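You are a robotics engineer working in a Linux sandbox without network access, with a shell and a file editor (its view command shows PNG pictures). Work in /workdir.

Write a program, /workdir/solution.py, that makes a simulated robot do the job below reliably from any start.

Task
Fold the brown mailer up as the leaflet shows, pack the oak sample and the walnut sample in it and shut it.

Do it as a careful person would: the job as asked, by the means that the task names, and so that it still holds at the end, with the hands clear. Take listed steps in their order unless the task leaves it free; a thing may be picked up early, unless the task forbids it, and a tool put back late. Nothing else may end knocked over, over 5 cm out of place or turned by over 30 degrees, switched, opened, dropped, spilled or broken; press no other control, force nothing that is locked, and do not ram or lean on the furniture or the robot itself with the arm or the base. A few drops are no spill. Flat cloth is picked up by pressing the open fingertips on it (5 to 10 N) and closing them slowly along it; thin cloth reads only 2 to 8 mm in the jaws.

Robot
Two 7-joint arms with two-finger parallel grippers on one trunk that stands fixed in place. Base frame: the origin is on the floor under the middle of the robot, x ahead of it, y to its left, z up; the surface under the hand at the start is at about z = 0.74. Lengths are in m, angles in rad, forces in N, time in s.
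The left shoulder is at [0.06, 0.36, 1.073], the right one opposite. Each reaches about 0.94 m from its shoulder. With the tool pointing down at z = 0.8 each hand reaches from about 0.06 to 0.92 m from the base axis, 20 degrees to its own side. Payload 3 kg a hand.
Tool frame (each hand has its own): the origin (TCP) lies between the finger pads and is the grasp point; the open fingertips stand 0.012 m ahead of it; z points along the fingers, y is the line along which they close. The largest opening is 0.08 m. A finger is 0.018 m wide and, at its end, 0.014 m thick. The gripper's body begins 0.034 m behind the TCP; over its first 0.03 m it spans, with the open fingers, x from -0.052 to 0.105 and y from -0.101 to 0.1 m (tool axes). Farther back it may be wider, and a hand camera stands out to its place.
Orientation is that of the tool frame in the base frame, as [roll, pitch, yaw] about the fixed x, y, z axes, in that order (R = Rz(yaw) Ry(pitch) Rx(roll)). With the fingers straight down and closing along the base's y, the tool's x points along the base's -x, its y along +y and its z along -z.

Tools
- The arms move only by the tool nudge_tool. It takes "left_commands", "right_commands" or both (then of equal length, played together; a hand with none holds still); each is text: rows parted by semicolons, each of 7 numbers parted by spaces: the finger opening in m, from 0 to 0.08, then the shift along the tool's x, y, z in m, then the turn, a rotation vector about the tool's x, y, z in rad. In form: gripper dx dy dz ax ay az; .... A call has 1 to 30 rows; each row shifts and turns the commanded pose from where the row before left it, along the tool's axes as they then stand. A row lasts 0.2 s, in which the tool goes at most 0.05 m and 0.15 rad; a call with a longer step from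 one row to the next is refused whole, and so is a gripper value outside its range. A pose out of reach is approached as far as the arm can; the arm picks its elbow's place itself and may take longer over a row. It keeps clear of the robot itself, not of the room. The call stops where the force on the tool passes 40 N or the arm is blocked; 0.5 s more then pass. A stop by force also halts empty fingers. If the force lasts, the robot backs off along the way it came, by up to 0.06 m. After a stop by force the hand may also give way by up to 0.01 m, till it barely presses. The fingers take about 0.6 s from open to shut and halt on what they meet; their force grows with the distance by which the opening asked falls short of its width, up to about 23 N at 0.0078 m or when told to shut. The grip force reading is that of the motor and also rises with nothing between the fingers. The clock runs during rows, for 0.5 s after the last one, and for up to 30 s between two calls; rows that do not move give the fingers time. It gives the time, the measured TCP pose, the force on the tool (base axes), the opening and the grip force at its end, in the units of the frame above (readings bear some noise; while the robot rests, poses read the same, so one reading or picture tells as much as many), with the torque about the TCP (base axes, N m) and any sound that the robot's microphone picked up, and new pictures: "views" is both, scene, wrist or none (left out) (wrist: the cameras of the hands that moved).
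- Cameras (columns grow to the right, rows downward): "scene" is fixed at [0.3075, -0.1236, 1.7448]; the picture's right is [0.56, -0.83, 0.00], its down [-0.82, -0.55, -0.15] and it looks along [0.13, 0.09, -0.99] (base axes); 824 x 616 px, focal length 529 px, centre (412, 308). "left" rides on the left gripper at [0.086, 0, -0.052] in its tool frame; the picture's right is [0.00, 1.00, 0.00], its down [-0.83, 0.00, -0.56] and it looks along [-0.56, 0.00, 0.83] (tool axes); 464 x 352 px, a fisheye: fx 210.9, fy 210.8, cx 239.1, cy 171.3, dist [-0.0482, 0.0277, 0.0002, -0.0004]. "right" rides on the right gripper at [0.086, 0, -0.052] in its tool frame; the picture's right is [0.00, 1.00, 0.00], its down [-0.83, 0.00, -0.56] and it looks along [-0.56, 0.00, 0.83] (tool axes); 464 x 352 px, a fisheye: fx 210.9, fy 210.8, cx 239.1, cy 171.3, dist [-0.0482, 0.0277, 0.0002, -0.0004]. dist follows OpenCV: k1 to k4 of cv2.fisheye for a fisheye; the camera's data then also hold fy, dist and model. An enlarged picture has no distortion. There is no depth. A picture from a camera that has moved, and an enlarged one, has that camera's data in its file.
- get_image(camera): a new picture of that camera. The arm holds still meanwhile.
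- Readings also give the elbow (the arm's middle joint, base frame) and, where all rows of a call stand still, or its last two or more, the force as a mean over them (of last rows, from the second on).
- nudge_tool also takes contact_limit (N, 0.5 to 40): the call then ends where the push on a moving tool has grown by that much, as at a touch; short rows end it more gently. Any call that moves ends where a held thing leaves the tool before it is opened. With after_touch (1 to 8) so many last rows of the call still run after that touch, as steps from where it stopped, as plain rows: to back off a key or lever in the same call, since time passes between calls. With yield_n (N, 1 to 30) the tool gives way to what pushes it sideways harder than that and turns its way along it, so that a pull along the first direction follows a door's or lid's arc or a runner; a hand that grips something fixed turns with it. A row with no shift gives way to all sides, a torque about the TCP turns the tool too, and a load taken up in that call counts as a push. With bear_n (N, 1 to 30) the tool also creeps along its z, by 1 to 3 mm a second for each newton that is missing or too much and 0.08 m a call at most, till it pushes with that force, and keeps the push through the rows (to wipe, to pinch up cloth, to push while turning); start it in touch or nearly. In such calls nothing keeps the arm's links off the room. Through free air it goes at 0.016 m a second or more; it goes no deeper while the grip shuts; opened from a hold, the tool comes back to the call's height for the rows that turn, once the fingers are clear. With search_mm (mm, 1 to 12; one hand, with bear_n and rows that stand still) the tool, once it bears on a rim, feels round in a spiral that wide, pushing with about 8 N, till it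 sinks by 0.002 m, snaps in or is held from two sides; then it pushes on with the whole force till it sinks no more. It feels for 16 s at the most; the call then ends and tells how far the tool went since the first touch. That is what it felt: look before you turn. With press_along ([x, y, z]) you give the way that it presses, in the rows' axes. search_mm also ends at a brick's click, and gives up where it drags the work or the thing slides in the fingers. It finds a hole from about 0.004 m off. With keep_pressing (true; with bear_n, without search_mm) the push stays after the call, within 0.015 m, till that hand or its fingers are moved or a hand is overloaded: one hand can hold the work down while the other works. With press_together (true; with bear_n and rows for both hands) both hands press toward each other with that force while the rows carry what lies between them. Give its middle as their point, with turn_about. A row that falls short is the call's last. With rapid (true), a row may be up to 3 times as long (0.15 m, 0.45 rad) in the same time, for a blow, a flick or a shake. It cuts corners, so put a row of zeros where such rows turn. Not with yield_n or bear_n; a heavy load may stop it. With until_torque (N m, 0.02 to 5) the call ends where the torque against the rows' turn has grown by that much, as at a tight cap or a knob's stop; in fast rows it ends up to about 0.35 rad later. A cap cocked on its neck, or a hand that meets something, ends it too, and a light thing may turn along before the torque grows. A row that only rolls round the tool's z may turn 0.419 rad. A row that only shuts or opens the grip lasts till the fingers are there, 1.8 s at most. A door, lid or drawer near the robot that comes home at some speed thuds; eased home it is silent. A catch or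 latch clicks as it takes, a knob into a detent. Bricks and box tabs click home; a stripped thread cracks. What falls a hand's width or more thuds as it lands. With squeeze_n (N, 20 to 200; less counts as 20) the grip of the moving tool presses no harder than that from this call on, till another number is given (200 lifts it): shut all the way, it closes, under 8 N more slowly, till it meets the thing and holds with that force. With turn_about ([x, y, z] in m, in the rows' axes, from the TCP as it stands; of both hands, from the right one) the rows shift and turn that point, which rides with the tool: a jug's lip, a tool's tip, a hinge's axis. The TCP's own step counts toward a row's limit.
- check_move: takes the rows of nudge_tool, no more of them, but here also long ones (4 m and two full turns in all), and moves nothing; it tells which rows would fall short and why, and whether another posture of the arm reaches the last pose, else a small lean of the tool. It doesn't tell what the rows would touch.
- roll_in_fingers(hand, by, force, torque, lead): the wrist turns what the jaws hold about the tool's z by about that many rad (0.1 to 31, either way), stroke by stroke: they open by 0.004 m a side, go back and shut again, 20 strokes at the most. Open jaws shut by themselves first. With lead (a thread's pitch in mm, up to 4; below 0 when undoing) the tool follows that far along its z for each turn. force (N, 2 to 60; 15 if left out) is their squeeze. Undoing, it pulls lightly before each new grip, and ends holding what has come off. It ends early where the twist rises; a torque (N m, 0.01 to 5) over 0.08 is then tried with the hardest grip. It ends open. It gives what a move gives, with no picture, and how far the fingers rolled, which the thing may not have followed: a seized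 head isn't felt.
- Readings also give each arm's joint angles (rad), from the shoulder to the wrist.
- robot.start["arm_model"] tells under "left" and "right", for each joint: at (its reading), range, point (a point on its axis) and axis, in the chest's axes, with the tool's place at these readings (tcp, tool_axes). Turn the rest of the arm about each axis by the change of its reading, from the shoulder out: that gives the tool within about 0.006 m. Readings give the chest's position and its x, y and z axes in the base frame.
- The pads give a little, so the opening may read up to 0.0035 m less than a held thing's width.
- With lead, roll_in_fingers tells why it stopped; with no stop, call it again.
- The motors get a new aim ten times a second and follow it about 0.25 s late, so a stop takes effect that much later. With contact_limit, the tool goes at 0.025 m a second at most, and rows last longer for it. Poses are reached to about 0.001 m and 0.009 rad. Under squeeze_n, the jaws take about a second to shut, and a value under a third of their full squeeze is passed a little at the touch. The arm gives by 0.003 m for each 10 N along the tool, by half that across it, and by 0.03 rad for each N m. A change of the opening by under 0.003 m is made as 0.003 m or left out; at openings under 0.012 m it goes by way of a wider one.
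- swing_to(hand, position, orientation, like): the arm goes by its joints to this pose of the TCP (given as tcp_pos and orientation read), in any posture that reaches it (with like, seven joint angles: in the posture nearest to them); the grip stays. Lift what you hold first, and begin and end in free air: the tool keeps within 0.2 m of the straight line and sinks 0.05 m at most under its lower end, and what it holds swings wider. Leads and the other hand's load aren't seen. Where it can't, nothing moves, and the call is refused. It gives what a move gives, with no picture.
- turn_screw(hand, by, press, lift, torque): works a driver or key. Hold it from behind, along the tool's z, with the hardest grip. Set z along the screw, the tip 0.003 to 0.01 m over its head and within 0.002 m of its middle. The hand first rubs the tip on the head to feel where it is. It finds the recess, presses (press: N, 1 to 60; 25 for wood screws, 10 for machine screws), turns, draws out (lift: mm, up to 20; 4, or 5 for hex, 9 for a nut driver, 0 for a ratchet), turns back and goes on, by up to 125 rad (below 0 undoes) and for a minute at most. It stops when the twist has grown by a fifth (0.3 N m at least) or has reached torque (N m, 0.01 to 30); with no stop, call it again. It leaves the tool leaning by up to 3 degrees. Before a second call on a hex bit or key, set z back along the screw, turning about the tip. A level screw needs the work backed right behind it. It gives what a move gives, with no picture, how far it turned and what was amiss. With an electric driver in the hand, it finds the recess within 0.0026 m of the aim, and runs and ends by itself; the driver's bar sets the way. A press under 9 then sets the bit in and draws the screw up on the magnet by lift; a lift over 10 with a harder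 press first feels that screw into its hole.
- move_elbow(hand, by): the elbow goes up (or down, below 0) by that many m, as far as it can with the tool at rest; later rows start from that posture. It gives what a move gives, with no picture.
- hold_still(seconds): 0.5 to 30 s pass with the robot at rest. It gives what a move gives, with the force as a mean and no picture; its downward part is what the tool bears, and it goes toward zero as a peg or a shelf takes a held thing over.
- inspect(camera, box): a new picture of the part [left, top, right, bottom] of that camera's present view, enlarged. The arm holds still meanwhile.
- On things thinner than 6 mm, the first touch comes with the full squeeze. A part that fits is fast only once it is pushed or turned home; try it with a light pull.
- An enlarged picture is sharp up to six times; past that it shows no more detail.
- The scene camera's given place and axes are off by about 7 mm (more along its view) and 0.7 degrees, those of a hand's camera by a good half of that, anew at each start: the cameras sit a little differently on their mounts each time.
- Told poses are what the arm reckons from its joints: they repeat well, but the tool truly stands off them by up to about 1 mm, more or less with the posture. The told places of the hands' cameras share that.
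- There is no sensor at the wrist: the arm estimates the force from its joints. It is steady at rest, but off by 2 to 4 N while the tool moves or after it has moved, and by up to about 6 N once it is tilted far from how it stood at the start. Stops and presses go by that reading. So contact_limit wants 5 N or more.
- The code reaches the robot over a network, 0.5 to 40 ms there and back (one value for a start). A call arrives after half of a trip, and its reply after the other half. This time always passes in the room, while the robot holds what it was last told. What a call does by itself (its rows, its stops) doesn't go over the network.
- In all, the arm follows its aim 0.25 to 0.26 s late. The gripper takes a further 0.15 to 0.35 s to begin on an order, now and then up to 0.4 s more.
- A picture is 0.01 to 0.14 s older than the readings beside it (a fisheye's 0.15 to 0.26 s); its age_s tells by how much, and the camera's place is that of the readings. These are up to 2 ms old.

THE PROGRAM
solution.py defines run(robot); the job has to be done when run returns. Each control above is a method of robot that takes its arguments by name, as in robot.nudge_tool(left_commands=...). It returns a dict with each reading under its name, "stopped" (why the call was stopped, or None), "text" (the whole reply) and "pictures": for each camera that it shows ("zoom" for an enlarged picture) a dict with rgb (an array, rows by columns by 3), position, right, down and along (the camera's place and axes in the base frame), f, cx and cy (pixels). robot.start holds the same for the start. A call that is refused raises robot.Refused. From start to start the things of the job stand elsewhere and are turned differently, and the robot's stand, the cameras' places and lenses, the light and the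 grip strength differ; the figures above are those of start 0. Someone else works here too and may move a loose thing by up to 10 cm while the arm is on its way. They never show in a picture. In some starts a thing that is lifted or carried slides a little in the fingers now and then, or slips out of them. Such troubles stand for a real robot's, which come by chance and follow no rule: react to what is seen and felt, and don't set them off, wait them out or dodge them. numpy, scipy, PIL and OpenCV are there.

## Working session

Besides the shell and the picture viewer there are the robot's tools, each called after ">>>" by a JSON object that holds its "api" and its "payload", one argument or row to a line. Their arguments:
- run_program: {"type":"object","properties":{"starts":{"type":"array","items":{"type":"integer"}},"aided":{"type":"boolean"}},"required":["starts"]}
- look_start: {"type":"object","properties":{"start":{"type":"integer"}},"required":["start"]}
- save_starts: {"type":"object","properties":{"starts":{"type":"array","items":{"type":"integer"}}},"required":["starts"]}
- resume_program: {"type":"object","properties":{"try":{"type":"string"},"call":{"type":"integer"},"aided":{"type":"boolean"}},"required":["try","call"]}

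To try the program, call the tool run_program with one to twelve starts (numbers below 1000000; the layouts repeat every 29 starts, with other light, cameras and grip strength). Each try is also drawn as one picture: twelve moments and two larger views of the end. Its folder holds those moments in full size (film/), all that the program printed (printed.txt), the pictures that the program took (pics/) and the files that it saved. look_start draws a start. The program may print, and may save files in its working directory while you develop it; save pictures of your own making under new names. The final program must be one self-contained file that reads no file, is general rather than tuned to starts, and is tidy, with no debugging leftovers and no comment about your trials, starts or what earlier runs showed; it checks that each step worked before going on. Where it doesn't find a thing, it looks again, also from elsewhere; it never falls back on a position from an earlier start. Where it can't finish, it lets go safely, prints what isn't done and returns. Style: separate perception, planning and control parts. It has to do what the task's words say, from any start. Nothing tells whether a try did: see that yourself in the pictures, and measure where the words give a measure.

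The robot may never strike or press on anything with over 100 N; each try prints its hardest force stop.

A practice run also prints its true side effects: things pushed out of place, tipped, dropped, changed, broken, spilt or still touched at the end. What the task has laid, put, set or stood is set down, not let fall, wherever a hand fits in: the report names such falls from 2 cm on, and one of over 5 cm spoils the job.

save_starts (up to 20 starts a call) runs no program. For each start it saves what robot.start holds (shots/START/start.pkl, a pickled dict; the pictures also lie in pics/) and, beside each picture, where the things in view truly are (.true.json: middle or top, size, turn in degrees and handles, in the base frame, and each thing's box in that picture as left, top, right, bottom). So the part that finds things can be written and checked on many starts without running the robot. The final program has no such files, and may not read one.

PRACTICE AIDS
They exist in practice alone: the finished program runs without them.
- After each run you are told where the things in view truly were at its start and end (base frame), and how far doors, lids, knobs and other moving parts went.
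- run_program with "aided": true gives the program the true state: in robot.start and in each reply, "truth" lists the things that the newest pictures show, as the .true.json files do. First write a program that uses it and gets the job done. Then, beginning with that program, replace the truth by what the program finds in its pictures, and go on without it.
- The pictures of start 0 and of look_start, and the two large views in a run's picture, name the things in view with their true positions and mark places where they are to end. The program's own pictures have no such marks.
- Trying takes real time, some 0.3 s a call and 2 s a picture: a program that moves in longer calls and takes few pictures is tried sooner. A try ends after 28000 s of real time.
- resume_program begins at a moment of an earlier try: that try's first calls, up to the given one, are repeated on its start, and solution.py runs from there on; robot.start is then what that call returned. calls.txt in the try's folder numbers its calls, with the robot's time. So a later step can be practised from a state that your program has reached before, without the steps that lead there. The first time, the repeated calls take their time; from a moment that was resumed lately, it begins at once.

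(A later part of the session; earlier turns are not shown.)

```bash
cd /workdir; ls; ls src dev; wc -l src/*.py; diff <(cat src/p*.py) dev/final_122.py | head -300
```

```text
dev
pics
runs
shots
solution.py
src
start0
dev:
__pycache__
arm.py
build.py
dry.py
ed.py
fake.py
final.py
final_100.py
final_105.py
final_112.py
final_118.py
final_122.py
geo.py
harness.py
held.py
hid.py
hin.py
lay.py
lib.py
lk.py
load.py
m.png
maps.py
mkstate.py
mont.py
moved.py
plan.py
planchk.py
probe.py
probe2.py
probe3.py
probe_lib.py
proof.png
proof.py
rect.py
replay.py
routes.py
src_112
stages.py
state_1165.pkl
state_1458.pkl
state_1467.pkl
strokes.py
strokes2.py
sup.py
surv.py
t1165.py
t891.png
t891.py
t891b.py
t891c.py
tloop.py
tpack.py
treach.py
trk.py
tshift.png
tshift.py
tshift2.py
tside.py
tside2.py
tw1.txt
tw2.txt
twing.py

src:
p0_geometry.py
p1_perception.py
p2_hinges.py
p2b_scene.py
p3_paths.py
p4_places.py
p5_control.py
p6_job.py
  267 src/p0_geometry.py
  260 src/p1_perception.py
   18 src/p2_hinges.py
   96 src/p2b_scene.py
  268 src/p3_paths.py
  296 src/p4_places.py
  242 src/p5_control.py
  613 src/p6_job.py
 2060 total
731c731
< FRONT_HINGE, SIDE_HINGE = vec(42, -56.5, MID), vec(93.3, 0, MID)
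---
> FRONT_HINGE = vec(42, -56.5, MID)
809c809
<     end, along, normal = chain(SIDE_HINGE + v * Y, X, (61, 6.8, 57.7), (outer, .6 * roll, .4 * roll))
---
>     end, along, normal = chain(vec(93.3, v, MID), X, (61, 6.8, 57.7), (outer, .6 * roll, .4 * roll))
829,838c829,831
< def straddle(u, z, gap, tilt=0):
<     """One finger is outside the side wall, the other within the box; the hand tilts outward with the wall."""
<     turn = rotation(Y, tilt)
<     return Way(SIDE_HINGE + turn @ (vec(u, -9, z) - SIDE_HINGE), turn @ leaning(0, 0, -90), gap)
< 
< 
< def side_curl():
<     """The inner finger turns the inner wall down. The jaws narrow before each descent, lest it slip off the end."""
<     stages = (72, 50, 41, 48), (75, 39, 31, 42), (78, 29, 22, 36)
<     return [straddle(u, z, gap) for u, high, low, gap in stages for z in (high, high, low)]
---
> def straddle(u, z, gap):
>     """One finger is outside the side wall, the other within the box."""
>     return Way(vec(u, -9, z), leaning(0, 0, -90), gap)
1815,1837d1807
<         hands, hinges = self.hands, [f"{word(side)} {name}" for name in SIDE_HINGES[:3]]
<         outer, top, inner = map(self.scene.mailer.angle, hinges)
<         self.in_doubt = hinges
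<         if outer > 35 and top + inner > 55:
<             self.catch_side_wall(side, np.clip(84 - outer, 0, 33))
<         else:
<             self.raise_side_wall(side, hinges)
<         hands.move(side_curl(), step=6)
<         hands.move([straddle(95 - gap / 2, 22, gap) for gap in (30, 30, 22, 22, 14, 14)])
<         self.scene.expect({**dict(zip(hinges, (90, 78, 100))), "back wall": 87, "front wall": 89})
<         self.seat_side_wall(side)
<         hands.leave_wall()
< 
<     def enter_at_side(self, side, work, later):
<         later = [*later, straddle(90, 23, 0)]
<         if side < 0:
<             return self.enter_at_wall(side, 45, 22, work, later)
<         self.enter_at_wall(side, 45, 22, [lid_nudge(115).up(45)], later)
<         self.straighten_back_wall()
<         self.hands.move([work[0].up(110), *work])
< 
<     def raise_side_wall(self, side, hinges):
<         """Lift the flat side wall by its edge, stand it up and roll it over, till the jaws are astride it."""
1839c1809,1816
<         self.enter_at_side(side, [start.up(40), start.up(9)], [start, *map(side_lift, (15, 50, 90))])
---
>         outer, top, inner = self.in_doubt = [f"{word(side)} {name}" for name in SIDE_HINGES[:3]]
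>         later = [start, *map(side_lift, (15, 50, 90)), straddle(90, 23, 0)]
>         if side > 0:
>             self.enter_at_wall(side, 45, 22, [lid_nudge(115).up(45)], later)
>             self.straighten_back_wall()
>             hands.move([start.up(150), start.up(30), start.up(9)])
>         else:
>             self.enter_at_wall(side, 45, 22, [start.up(40), start.up(9)], later)
1846,1848c1823,1825
<         self.scene.expect(dict(zip(hinges, (72, 55, 12))))
<         self.scene.read(self.scene.look([hands.worker]), hinges[0])
<         if self.scene.mailer.angle(hinges[0]) < 50:
---
>         self.scene.expect({outer: 72, top: 55, inner: 12})
>         self.scene.read(self.scene.look([hands.worker]), outer)
>         if self.scene.mailer.angle(outer) < 50:
1851,1858c1828,1834
<         hands.move([straddle(78, 58, 60), straddle(78, 53, 60), *[straddle(78, 53, 48)] * 3], step=6)
< 
<     def catch_side_wall(self, side, tilt):
<         """Come down astride a side wall that has been rolled before and has sprung back, and stand it up."""
<         down = straddle(86, 53, 64, tilt)
<         self.enter_at_side(side, [down.back(110), down.back(60)], [down])
<         self.hands.move([down, *[down.grip(48)] * 3], step=8)
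<         self.hands.move([straddle(72 + 14 * share, 53, 48, tilt * share) for share in span(1, 0, .1)], step=8)
---
>         hands.move([straddle(78, 58, 60), straddle(78, 50, 60)], step=6)
>         hands.move([straddle(96 - gap / 2, z, gap)
>                     for z, gap in ((46, 50), (40, 50), (35, 44), (30, 44), (26, 38), (22, 38))], step=6)
>         hands.move([straddle(95 - gap / 2, 22, gap) for gap in (30, 30, 22, 22, 14, 14)])
>         self.scene.expect({outer: 90, top: 78, inner: 100, "back wall": 87, "front wall": 89})
>         self.seat_side_wall(side)
>         hands.leave_wall()
```

```bash
cd /workdir; cat src/p6_job.py
```

```text
# ======================================================================================
# The job
# ======================================================================================

ATTEMPTS = 5
SIDE_HINGES = ("outer wall", "wall top", "inner wall", "front ear", "back ear")


def word(side):
    return "right" if side > 0 else "left"


def wing_fold(side):
    return {f"{word(side)} wing": (88, 76)}


def between(poses, parts):
    """The tuples of numbers from each of these to the next, in so many parts."""
    return [pose for a, b in zip(poses, poses[1:]) for pose in np.linspace(a, b, parts + 1)[1:]]


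class Job:
    """The steps of the work. Each raises Trouble unless it sees or feels that it has worked."""

    def __init__(self, robot):
        self.scene = Scene(robot)
        self.hands = Hands(robot, self.scene)
        self.rig = self.hands.rig
        self.bench = self.flat_place = self.box_place = None
        self.loose = 2                      # samples that are not yet in the mailer
        self.way_back = []                  # where the held sample can be carried to be put down again
        self.lost_at = None                 # where a sample has slipped out, in the mailer's frame
        self.slot = -30                     # the u at which the next sample is to lie
        self.clicks_due = {}                # the count of clicks at which each side wall is locked
        self.in_doubt = []                  # hinges that are being worked

    def steps(self):
        yield "find the blank", self.feel_blank
        yield "calibrate the cameras", self.calibrate
        yield "choose where to work", self.plan_places
        yield "make room on the bench", self.make_room
        yield "lay the blank in place", self.lay_blank
        yield "fold the front wall", partial(self.fold, self.fold_front_wall, {"front wall": (82, 72)})
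        yield "raise the tuck flap's edge", partial(self.fold, self.raise_tuck, {"tuck flap": (17, 9)})
        yield "fold the back wall", partial(self.fold, self.fold_back_wall, {"back wall": (85, 70)})
        for side in (1, -1):
            ears = {f"{word(side)} {end} ear": (83, 70) for end in ("back", "front")}
            yield f"fold the {word(side)} ears", partial(self.fold, partial(self.fold_ears, side), ears)
        for side in (1, -1):
            yield f"roll the {word(side)} wall in", partial(self.lock_side_wall, side)
        yield "pack the first sample", partial(self.pack_sample, 1)
        yield "pack the second sample", partial(self.pack_sample, 0)
        for side in (1, -1):
            yield f"fold the {word(side)} wing", partial(self.fold, partial(self.fold_wing, side), wing_fold(side))
        yield "shut the lid", partial(self.fold, self.shut_lid, {"lid": (91, 85)})

    def run(self):
        steps = list(self.steps())
        for index, (title, step) in enumerate(steps):
            if not self.attempt(title, step):
                print("Not done:", "; ".join(title for title, _ in steps[index:]))
                return
        print("The samples are packed and the mailer is shut.")

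    def attempt(self, title, step):
        for _ in range(ATTEMPTS):
            try:
                step()
                self.in_doubt = []
                return True
            except Trouble as trouble:
                print(f"Could not {title}: {trouble}")
                self.recover()
        return False

    def recover(self):
        """Let go, get clear and see how things stand."""
        for _ in range(2):
            try:
                self.put_back()
                self.hands.back_off()
                self.survey(0)
                return
            except Trouble as trouble:
                print(f"While getting clear: {trouble}")

    # ---------------------------------------------------------------- looking and checking

    def look_from(self, ways):
        self.hands.go_to(ways)
        return self.scene.look()

    def survey(self, samples):
        """Find the mailer and so many samples, from as many lookouts as that takes."""
        views = []
        for ways in LOOKOUTS:
            views += self.look_from(ways)
            if self.scene.find_mailer(views, self.in_doubt) and self.scene.find_samples(views, samples):
                return views
        raise Trouble("the mailer or a sample is nowhere to be seen")

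    def look_again(self, tolerance=8):
        """With the hands about to touch it, see just where the mailer is."""
        before = self.scene.mailer.frame
        if not self.scene.follow_mailer(self.scene.look()) or before.distance(self.scene.mailer.frame) > tolerance:
            raise Trouble("the mailer has moved")

    def confirm(self, folds):
        """Stand clear, and see that each hinge has at least its angle: hinge -> (usual, least)."""
        self.hands.stand_clear()
        self.scene.expect({hinge: usual for hinge, (usual, _) in folds.items()})
        views = self.scene.look()
        self.scene.follow_mailer(views)
        self.scene.read(views, *folds)
        if not self.scene.follow_mailer(views):
            raise Trouble("the mailer does not look as it should")
        for hinge in self.scene.lacking(folds):
            raise Trouble(f"the {hinge} stands at {self.scene.mailer.angle(hinge):.0f} degrees")

    def fold(self, motion, folds):
        """Carry out the motion and check the folds, unless these are already made."""
        if self.scene.lacking(folds):
            motion()
            self.confirm(folds)

    def feel_blank(self):
        """Find the blank, and touch it to learn the bench's height."""
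        self.survey(0)
        touch = Way(self.scene.mailer.frame.point(BLANK_MIDDLE + CARD * Z), leaning(0, 0, 180), 0)
        self.hands.go_to((touch.up(SAFE_HEIGHT), LOOKOUTS[1][1]))
        self.rig.move({"left": [touch.up(25)]})
        if not self.rig.feel("left", touch.up(-25), 2):
            raise Trouble("the fingertips did not meet the blank")
        self.scene.set_height(self.rig.measured("left").tip[2] - CARD)
        self.rig.move({"left": [touch.up(250)]})
        self.look_again(25)

    def calibrate(self):
        """Look at the blank from all round, to learn how the cameras sit on their mounts."""
        middle = self.scene.mailer.frame.point(BLANK_MIDDLE)
        frame = Frame(vec(*middle[:2].clip((430, 20), (520, 150)), middle[2]), -90)
        poses = [[frame.out(way.on_side(side)) for side in (-1, 1)] for way in CALIBRATION_POSES]
        self.hands.go_to(poses[0])
        views = []
        for ways in poses:
            self.rig.move({hand: [way] * 4 for hand, way in zip(HANDS, ways)})
            views += self.scene.look()
        learn_shift(views[::2])
        learn_shift(views[1::2])
        if not self.scene.follow_mailer(views, calibrate=True):
            raise Trouble("the mailer has moved")

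    # ---------------------------------------------------------------- placing the work

    def plan_places(self):
        views = [view for ways in LOOKOUTS[:0:-1] for view in self.look_from(ways)] + self.survey(self.loose)
        self.bench = Bench(views, [self.scene.mailer, *self.scene.samples])
        self.flat_place = choose_place(self.bench, self.scene.samples, FLAT_SITE)
        self.box_place = choose_place(self.bench, self.scene.samples, BOX_SITE)

    def is_near(self, place, distance, angle):
        off = place_of(self.scene.mailer.frame) - place
        return np.linalg.norm(off[:2]) < distance and abs(wrap(off[2])) < angle

    def route(self):
        start = place_of(self.scene.mailer.frame)
        return choose_route(self.bench, self.scene.samples, start, self.flat_place)

    def make_room(self):
        """Set aside the samples that lie where the blank or the hands will go."""
        for _ in range(self.loose + 1):
            if len(self.scene.samples) < self.loose:
                self.survey(self.loose)
            work_area = (swept(BLANK, self.route()) | swept(FLAT_SITE.low, [self.flat_place])
                         | swept(BOX_SITE.low, np.linspace(self.flat_place, self.box_place, 8)))
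            in_the_way = [sample for sample in self.scene.samples if room_round(sample)[work_area].min() < 12]
            if not in_the_way:
                return
            self.set_aside(min(in_the_way, key=lambda sample: sample.frame.origin[1]), work_area)
        raise Trouble("a sample is still in the way")

    def set_aside(self, sample, work_area):
        if stretch(sample.frame.origin) > FAR_REACH:
            return self.drag(sample)
        spot = choose_parking(self.bench, sample, self.scene.besides(sample), work_area)
        offset = GRIP_OFFSET * (stretch(sample.frame.origin) > EASY_REACH)
        grip = self.pick_up(sample, offset)
        down = grip._replace(tip=spot + offset * unit(grip.axes[:, 0] * (1, 1, 0)) + GRIP_HEIGHT * Z)
        self.carry([grip.up(8), grip.up(24), down.up(24)], 20)
        self.set_down(down)

    def drag_poses(self, sample):
        touch = sample_touch(sample.frame)
        shift = choose_drag(self.bench, sample, [self.scene.mailer, *self.scene.besides(sample)])
        return [touch, touch.shifted(*shift)]

    def drag(self, sample):
        """Draw a sample that lies too far out for the jaws toward the robot, with the fingertips on its top."""
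        start, end = self.drag_poses(sample)
        self.hands.assign(1)
        self.hands.give_way(sample.frame.origin[1])
        self.hands.swing("right", start.back(130).up(SAFE_HEIGHT - 130), [start], .3)
        self.scene.samples = []
        for distance, tolerance in ((130, 25), (50, 12)):
            self.rig.move({"right": [start.back(distance)]}, step=30)
            sample = self.look_at(sample, tolerance)
            start = sample_touch(sample.frame)
        self.rig.move({"right": [start.up(8)]}, step=15)
        self.rig.press("right", start, 9)
        self.rig.move({"right": [end.up(self.rig.aim["right"].tip[2] - end.tip[2])]}, step=10)
        self.rig.move({"right": [end.up(10), end.up(50)]}, step=15)

    def lay_blank(self):
        """Slide and turn the flat blank to its place, stroke by stroke."""
        for _ in range(8):
            if self.is_near(self.flat_place, 15, 4):
                return
            self.shove()
            self.survey(0)
        raise Trouble("the blank does not follow the fingers")

    def shove(self):
        corners, cameras, route = choose_stroke(self.bench, self.route())

        def paths(places, clearance, z=0):
            return {hand: [frame_at(place, self.scene.height).out(nook_pose(corner, camera, clearance).up(z))
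                           for place in places] for hand, corner, camera in zip(HANDS, corners, cameras)}

        for hand, path in paths(route[::10], 15).items():
            self.hands.swing(hand, path[0].up(250), path)
        self.rig.move(paths(route[:1], 15, 14))
        self.look_again()
        self.rig.move(paths(route[:1], 15), step=2.5)
        self.rig.move(paths(route, 3), step=9)
        self.scene.mailer = self.scene.mailer.at(frame_at(route[-1], self.scene.height))
        self.rig.move(paths(route[-1:], 8), step=5)
        self.rig.move(paths(route[-1:], 8, 30), step=15)

    def keep_at(self, place, tolerance=22):
        """Carry the mailer to this place by its front wall, unless it is about there."""
        if self.is_near(place, tolerance, 6):
            return
        if not self.is_near(place, np.inf, 70):
            raise Trouble("the mailer is turned so far that the arms would cross")
        beside_wing = self.scene.mailer.angle("right wing") > 45
        grip = wall_grip(0 if beside_wing else 45, 37, 85, 10, 36)
        self.hands.give_way(max(place[1], self.scene.mailer.frame.origin[1]))
        self.hands.enter(1, [grip.shifted(0, -45, 76), grip.shifted(0, -45, 46)], later=[grip])
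        self.look_again()
        self.hands.move([grip.shifted(0, -4, 38), grip], step=15)
        self.hands.pinch_wall("right")
        start = place_of(self.scene.mailer.frame)
        way = vec(*(place - start)[:2], wrap(place[2] - start[2]))
        frames = [frame_at(start + share * way, self.scene.height) for share in (1 - cos(span(0, 180, 15))) / 2]
        self.rig.move({"right": [frame.out(grip.grip(0)) for frame in frames]}, step=15, carrying=True)
        self.scene.mailer = self.scene.mailer.at(frames[-1])
        self.rig.release("right", grip.gap)
        self.hands.move([grip.shifted(0, -5, 38), grip.shifted(0, -50, 66)])
        self.hands.stand_clear()
        if not self.scene.follow_mailer(self.scene.look()):
            raise Trouble("the mailer did not come along")

    # ---------------------------------------------------------------- folding

    def fold_front_wall(self):
        if self.scene.mailer.angle("front wall") < 30:
            self.lay_blank()
        hands, start = self.hands, front_lip(0, -7)
        hands.enter(1, [start.up(40), start.up(9)], [BASE_HOLD.up(40), BASE_HOLD.up(9)],
                    [front_push(angle) for angle in (50, 100, 148)], elbow=.5)
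        self.look_again()
        self.in_doubt = ["front wall"]
        hands.press(BASE_HOLD, 24)
        hands.move([start.up(2), start.up(-.8)], [None, hands.here(hands.holder).shifted(v=-2)], step=2)
        hands.move([front_lip(0, 4).up(-.8)], step=3)
        hands.move([front_lip(a, ramp(a, (0, 15), (4, 5.5))) for a in span(0, 33, 3)], step=3)
        hands.move([*(front_lip(a, 3 + a / 15) for a in span(29, 13, 4)), front_lip(10, -7), front_push(0, -7).up(2)],
                   step=4)
        hands.move([front_push(a, 5, ramp(a, (10, 50), (8, 6))) for a in span(10, 130, 5)], step=5)
        hands.move([front_push(a) for a in span(133, 148, 2)], step=3)
        self.rig.wait(7)
        hands.move([*(front_push(a, 3, 7) for a in span(130, 72, 15)), front_push(68, -8, 7)], step=12)
        hands.move(hold=[BASE_HOLD.up(20)])

    def raise_tuck(self):
        """Bend the tuck flap up a little, so that a finger can get under it."""
        self.keep_at(self.flat_place)
        hands, start, hold = self.hands, tuck_lip(0, -7), side_hold(60, 170, 60)
        hands.enter(-1, [start.shifted(0, -40, 100), start.shifted(0, -15, 40), start.up(9)], [hold.up(40), hold.up(9)],
                    elbow=.3)
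        self.look_again()
        self.in_doubt = ["tuck flap"]
        hands.press(hold, 24)
        hands.move([start.up(2), start.up(-.8)], [None, hands.here(hands.holder).shifted(v=2)], step=2)
        hands.move([tuck_lip(0, 4).up(-.8)], step=3)
        hands.move([tuck_lip(a, ramp(a, (0, 15), (4, 5.5))) for a in span(0, 45, 3)], step=3)
        end = tuck_lip(14, -7)
        hands.move([*(tuck_lip(a, 3 + a / 20) for a in span(41, 17, 4)), end], step=4)
        hands.move([end.up(20), end.shifted(0, -20, 80)], [hold.up(10), hold.up(90)])

    def fold_back_wall(self):
        self.keep_at(self.flat_place)
        hands, start, hold = self.hands, back_hook(0, -8), side_hold(175)
< truncated lines 306-326 >
...r a in span(143, 84, 8)), back_push(84).shifted(0, 10, 50)], step=25)
        hands.move(hold=[hold.up(25)])
        self.scene.expect({"lid": 13, "tuck flap": 2})

    def fold_ears(self, side):
        self.keep_at(self.box_place)
        hands, start, hold = self.hands, back_ear(0).shifted(v=11), side_hold(172)
        hands.enter(side, [start.shifted(60, 0, 40), start.shifted(60, 0, 10)], [hold.up(40), hold.up(9)],
                    [*map(back_ear, (0, 45, 90, 146)), front_ear(0), front_ear(148)])
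        self.look_again()
        self.in_doubt = [f"{word(side)} back ear", f"{word(side)} front ear"]
        hands.press(hold, 27)
        hands.move([start.shifted(25), start, *(back_ear(a) for a in span(0, 90, 7.5))], step=15)
        hands.move([back_ear(a) for a in span(100, 146, 8)], step=10)
        self.rig.wait(6)
        start, turned = front_ear(0).shifted(v=-14), back_ear(90)
        hands.move([back_ear(130), back_ear(110), turned, turned.shifted(18), turned.shifted(18, -15, 50),
                    start.up(55), start, front_ear(0)], step=25)
        hands.move([front_ear(a) for a in span(7.5, 148, 7.5)], step=10)
        self.rig.wait(6)
        hands.move([*(front_ear(a) for a in span(135, 75, 15)),
                    front_ear(75).shifted(15), front_ear(70).shifted(20, 0, 50)], step=20)
        hands.move([front_ear(70).shifted(100, 0, 100)], [hold.up(20)])

    def enter_at_wall(self, side, u, lean, work, later):
        """Bring the worker to the start of its path, and hold the front wall with the other hand."""
        grip = wall_grip(u, 37, 89, lean, 30).on_side(-1)
        near = grip.back(50).shifted(v=-45)
        self.hands.enter(side, work, [near.up(30), near], later)
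        self.look_again()
        self.hands.take_wall(grip)

    def lock_side_wall(self, side):
        if self.rig.clicks < self.clicks_due.setdefault(side, self.rig.clicks + 2):
            self.roll_side_wall(side)
        self.in_doubt = []
        self.scene.expect({f"{word(side)} {name}": 90 for name in SIDE_HINGES})
        self.scene.expect({"front wall": 89, "back wall": 88 if side > 0 else 90, "lid": 9})
        self.confirm({})

    def roll_side_wall(self, side):
        self.keep_at(self.box_place)
        hands, hinges = self.hands, [f"{word(side)} {name}" for name in SIDE_HINGES[:3]]
        outer, top, inner = map(self.scene.mailer.angle, hinges)
        self.in_doubt = hinges
        if outer > 35 and top + inner > 55:
            self.catch_side_wall(side, np.clip(84 - outer, 0, 33))
        else:
            self.raise_side_wall(side, hinges)
        hands.move(side_curl(), step=6)
        hands.move([straddle(95 - gap / 2, 22, gap) for gap in (30, 30, 22, 22, 14, 14)])
        self.scene.expect({**dict(zip(hinges, (90, 78, 100))), "back wall": 87, "front wall": 89})
        self.seat_side_wall(side)
        hands.leave_wall()

    def enter_at_side(self, side, work, later):
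        later = [*later, straddle(90, 23, 0)]
        if side < 0:
            return self.enter_at_wall(side, 45, 22, work, later)
        self.enter_at_wall(side, 45, 22, [lid_nudge(115).up(45)], later)
        self.straighten_back_wall()
        self.hands.move([work[0].up(110), *work])

    def raise_side_wall(self, side, hinges):
        """Lift the flat side wall by its edge, stand it up and roll it over, till the jaws are astride it."""
        hands, start = self.hands, side_lip(0, -8)
        self.enter_at_side(side, [start.up(40), start.up(9)], [start, *map(side_lift, (15, 50, 90))])
        hands.move([start.up(2), start.up(-.8)], step=2)
        hands.move([side_lip(0, 6).up(-.8)], step=3)
        hands.move([side_lip(a, ramp(a, (15, 50), (6, 2))) for a in span(0, 56, 3)], step=4)
        hands.move([*(side_lip(a, 1) for a in span(50, 26, 6)), side_lip(22, -10), side_lift(0).shifted(14)], step=6)
        hands.move([side_lift(a) for a in span(0, 40, 3)], step=7)
        hands.move([side_lift(a) for a in span(44, 90, 4)], step=12)
        self.scene.expect(dict(zip(hinges, (72, 55, 12))))
        self.scene.read(self.scene.look([hands.worker]), hinges[0])
        if self.scene.mailer.angle(hinges[0]) < 50:
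            raise Trouble("the side wall did not come up")
        hands.move([side_roll(a) for a in span(50, 90, 10)], step=10)
        hands.move([straddle(78, 58, 60), straddle(78, 53, 60), *[straddle(78, 53, 48)] * 3], step=6)

    def catch_side_wall(self, side, tilt):
        """Come down astride a side wall that has been rolled before and has sprung back, and stand it up."""
        down = straddle(86, 53, 64, tilt)
        self.enter_at_side(side, [down.back(110), down.back(60)], [down])
        self.hands.move([down, *[down.grip(48)] * 3], step=8)
        self.hands.move([straddle(72 + 14 * share, 53, 48, tilt * share) for share in span(1, 0, .1)], step=8)

    def straighten_back_wall(self):
        """Push the upright lid forward, so that the back ears lie level under the side walls."""
        self.hands.move([lid_nudge(115), lid_nudge(80)], step=20)
        self.hands.move([lid_nudge(42)], step=8)
        self.hands.move([lid_nudge(60), lid_nudge(70).up(45), lid_nudge(70).shifted(170, 0, 45)])

    def seat_side_wall(self, side):
        """Squeeze the double wall to bring its tabs into their slots; then ease the grip and push them home."""
        goal = self.clicks_due[side]
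        for force, dwell in ((23, 2), (26, 4), (29, 8), (31, 8), (31, 8)):
            self.bear_on_side_wall(0, force, dwell, goal)
            self.bear_on_side_wall(12, force, 2)
            if self.rig.clicks >= goal:
                break
        self.hands.move([straddle(90, 23, 30)] * 3 + [straddle(90, 120, 30)])
        if self.rig.clicks < goal:
            raise Trouble("the tabs did not click")

    def bear_on_side_wall(self, gap, force, dwell, clicks=np.inf):
        """Push down astride the double wall with at least this force, or only till so many clicks are heard."""
        hands, rig, z = self.hands, self.rig, 23
        hands.move([straddle(90, z, gap)] * 5)
        idle = rig.lift_force(hands.worker)
        while z > 4 and rig.clicks < clicks and rig.lift_force(hands.worker) - idle < force:
            z -= min(4, (force + 4 + idle - rig.lift_force(hands.worker)) / STIFFNESS)
            hands.move([straddle(90, z, gap)], step=2)
        rig.wait(dwell)
        hands.move([straddle(90, 21, gap)], step=4)
        rig.release(hands.worker, 12)

    def fold_wing(self, side):
        self.keep_at(self.box_place)
        hands, start = self.hands, wing_push(0, 22)
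        self.enter_at_wall(side, 5, 10, [start.back(50).up(30), start.back(50)], [*map(wing_push, (0, 90, 153))])
        self.in_doubt = [f"{word(side)} wing"]
        hands.move([start.back(40), start, wing_push(0)], step=20)
        hands.move([wing_push(a) for a in span(4, 153, 5)], step=6)
        self.rig.wait(7)
        hands.move([*(wing_push(a) for a in span(147, 76, 8)), wing_push(76).back(45)], step=12)
        hands.leave_wall()

    def ready_lid(self):
        """Bring the box to its place, and see that the wings still stand where they will slide in."""
        if not self.is_near(self.box_place, 30, 6):
            self.keep_at(self.box_place)
            self.scene.read(self.scene.look(), "right wing", "left wing")
        for side in (1, -1):
            self.fold(partial(self.fold_wing, side), wing_fold(side))

    def shut_lid(self):
        self.ready_lid()
        hands, start = self.hands, tuck_press(9, 0)
        hands.enter(1, [start.up(50), start.up(30), start.up(8)],
                    [BACK_STOP.shifted(*shift) for shift in ((-70, 30, 80), (-15, 20, 15), (0, 8, 0))],
                    [tuck_fork(35, 115, 0, 35), lid_press(69), lid_press(93)], elbow=.6)
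        self.look_again()
        self.in_doubt = ["lid", "tuck flap"]
        hands.move(hold=[BACK_STOP], step=4)

        def crease(angle):
            return tuck_press(ramp(angle, (0, 8, 20, 70), (9, 12, 14, 16)), angle)

        hands.move([start.up(5), start.up(-1.5)], step=2)
        hands.move([crease(a).up(-1.5) for a in span(4, 118, 4)], step=6)
        self.rig.wait(5)
        hands.move([*(crease(a) for a in span(112, 58, 8)), crease(58).up(15)], step=12)
        forks = [(13, 68, 0, 50), (16, 76, 0, 48), (20, 88, 0, 46), (27, 100, 0, 42), (35, 115, 0, 35),
                 (45, 115, 11, 35), (55, 115, 21, 35), (61, 115, 27, 35), (68, 115, 32, 35)]
        hands.move([tuck_fork(*forks[0]).up(25), tuck_fork(*forks[0]).up(8)])
        hands.move([tuck_fork(*fork) for fork in between(forks, 3)], step=6)
        hands.move([lid_press(69, gap) for gap in (42, 48, 54, 60, 66, 66)])
        hands.move([lid_press(a) for a in span(71, 93, 2)], step=4)
        self.rig.wait(5)
        hands.move([lid_press(90).up(10), lid_press(90).up(150)],
                   [BACK_STOP.shifted(v=10), BACK_STOP.shifted(-100, 40, 100)], step=20)
        self.scene.expect({"tuck flap": 89})

    # ---------------------------------------------------------------- the samples

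    def look_at(self, sample, tolerance):
        """With the right hand over it, see just where the sample is."""
        found = follow(sample, self.scene.look(["right"]))
        if not found or found.frame.distance(sample.frame) > tolerance:
            raise Trouble("the sample has moved")
        return found

    def pick_up(self, sample, offset):
        """Shut the right hand's jaws on a sample, and give that pose."""
        grip = sample_grip(sample.frame, None, offset)
        self.hands.assign(1)
        self.hands.swing("right", grip.up(SAFE_HEIGHT - 40), [grip], .5)
        self.scene.samples = []
        for z, tolerance in ((130, 25), (45, 12), (16, 12)):
            self.rig.move({"right": [grip.up(z)]}, step=30)
            sample = self.look_at(sample, tolerance)
            grip = sample_grip(sample.frame, grip, offset)
        self.rig.move({"right": [grip.up(16)]})
        if self.rig.feel("right", grip, 5):
            raise Trouble("a finger came down on something")
        self.rig.set_gap("right", 0)
        if not self.holds_sample():
            raise Trouble("the sample is not between the jaws")
        self.way_back = [grip.grip(0)]
        return grip.grip(0)

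    def holds_sample(self):
        return 46 < self.rig.width("right") < 52 and self.rig.aim["right"].gap == 0

    def carry(self, ways, step=25):
        """Carry the held sample through poses in the base frame."""
        self.way_back += self.rig.rows({"right": ways}, step)["right"]
        self.rig.move({"right": ways}, step, carrying=True)
        if not self.holds_sample():
            raise Trouble("the sample has slipped out")

    def set_down(self, way):
        self.rig.feel("right", way, 5, carrying=True)
        self.way_back = []
        self.rig.release("right", 64)
        self.rig.move({"right": [self.rig.aim["right"].up(30)]}, step=15)

    def put_back(self):
        """Carry a sample that is still held back to where it lay, by the way that it came."""
        ways, self.way_back, tip = self.way_back, [], self.rig.measured("right").tip
        if ways and self.holds_sample():
            reached = np.argmin([np.linalg.norm(way.tip - tip) for way in ways])
            self.rig.move({"right": [*ways[reached:0:-1], ways[0].up(10)]}, carrying=True)
            self.set_down(ways[0])
        elif ways:
            self.lost_at = self.scene.mailer.frame.local(tip)

    def choose_sample(self):
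        """The sample nearest to the box, within easy reach and with the box out of the hand's way."""
        for _ in range(5):
            self.survey(self.loose)
            frame = self.scene.mailer.frame
            sample = min(self.scene.samples, key=lambda found: found.frame.distance(frame))
            reach = stretch(sample.frame.origin)
            ways = self.drag_poses(sample) if reach > FAR_REACH else [sample_grip(sample.frame)]
            outline = np.vstack([self.hands.arms["right"].outline(way, .5) for way in ways])
            place = choose_packing_place(self.bench, self.scene.samples, outline, frame)
            if not self.is_near(place, 12, 6):
                self.keep_at(place, 0)
            elif not NEAR_REACH < reach <= FAR_REACH:
                self.set_aside(sample, swept(BOX_SITE.low, [place]))
            else:
                return sample
        raise Trouble("the jaws cannot get at the sample")

    def measure_grip(self, views):
        """How far the held sample's middle is from where it should be, in the mailer's frame."""
        hand = self.rig.measured("right")
        middle = hand.tip - GRIP_OFFSET * hand.axes[:, 0] * (1, 1, 0) - GRIP_HEIGHT * Z
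        usual = Frame(middle, self.scene.mailer.frame.yaw + 90)
        seen = follow(Thing(SAMPLE, usual), views)
        if not seen or seen.frame.distance(usual) > 12:
            raise Trouble("the sample has slid in the jaws")
        return (seen.frame.origin - usual.origin) @ self.scene.mailer.frame.axes

    def pack_sample(self, remaining):
        if self.lost_at is not None and abs(self.lost_at[:2]).max() < 140:
            self.trace_sample()
        self.lost_at = None
        if self.loose > remaining:
            self.insert(self.choose_sample())
        self.confirm({})

    def trace_sample(self):
        """A sample that slipped out over the mailer is inside, unless it shows when the mailer is drawn aside."""
        self.keep_at(place_of(self.scene.mailer.frame) + (0, 60, 0), 0)
        views = [view for ways in LOOKOUTS[::-1] for view in self.look_from(ways)]
        if not self.scene.find_samples(views, self.loose):
            self.loose, self.slot = self.loose - 1, -30 * np.sign(self.lost_at[0])

    def insert(self, sample):
        hands, u = self.hands, self.slot

        def spots(*places):
            return [hands.placed(sample_carry(*place)) for place in places]

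        hands.give_way(self.scene.mailer.frame.origin[1])
        grip = self.pick_up(sample, GRIP_OFFSET)
        self.carry([grip.up(8), grip.up(CARRY_HEIGHT - GRIP_HEIGHT)], 15)
        out = hands.here("right").shifted(max(255 - hands.here("right").tip[0], 0))
        self.carry([hands.placed(out), *spots((255, -50, CARRY_HEIGHT), (215, -50, CARRY_HEIGHT))])
        self.look_again(25)
        v = -25 - self.measure_grip(self.scene.look(["right"]))[1]
        self.carry(spots((190, v - 12, 84), (160, v - 10, 84), (100, v - 1, 84), (u, v, 84)), 30)
        self.rig.feel("right", *spots((u, v, 24)), 6, carrying=True)
        z = hands.here("right").tip[2]
        if z > 42:
            self.slot = -u
            raise Trouble("the sample came down on something")
        self.carry(spots((u, v + 8, z - 1.5)), 8)
        self.way_back, self.loose, self.slot = [], self.loose - 1, -u
        self.rig.release("right", 56)
        hands.move([sample_carry(u, -22, 70, 56), sample_carry(u, -70, 130, 56)], step=25)


def run(robot):
    Job(robot).run()
```

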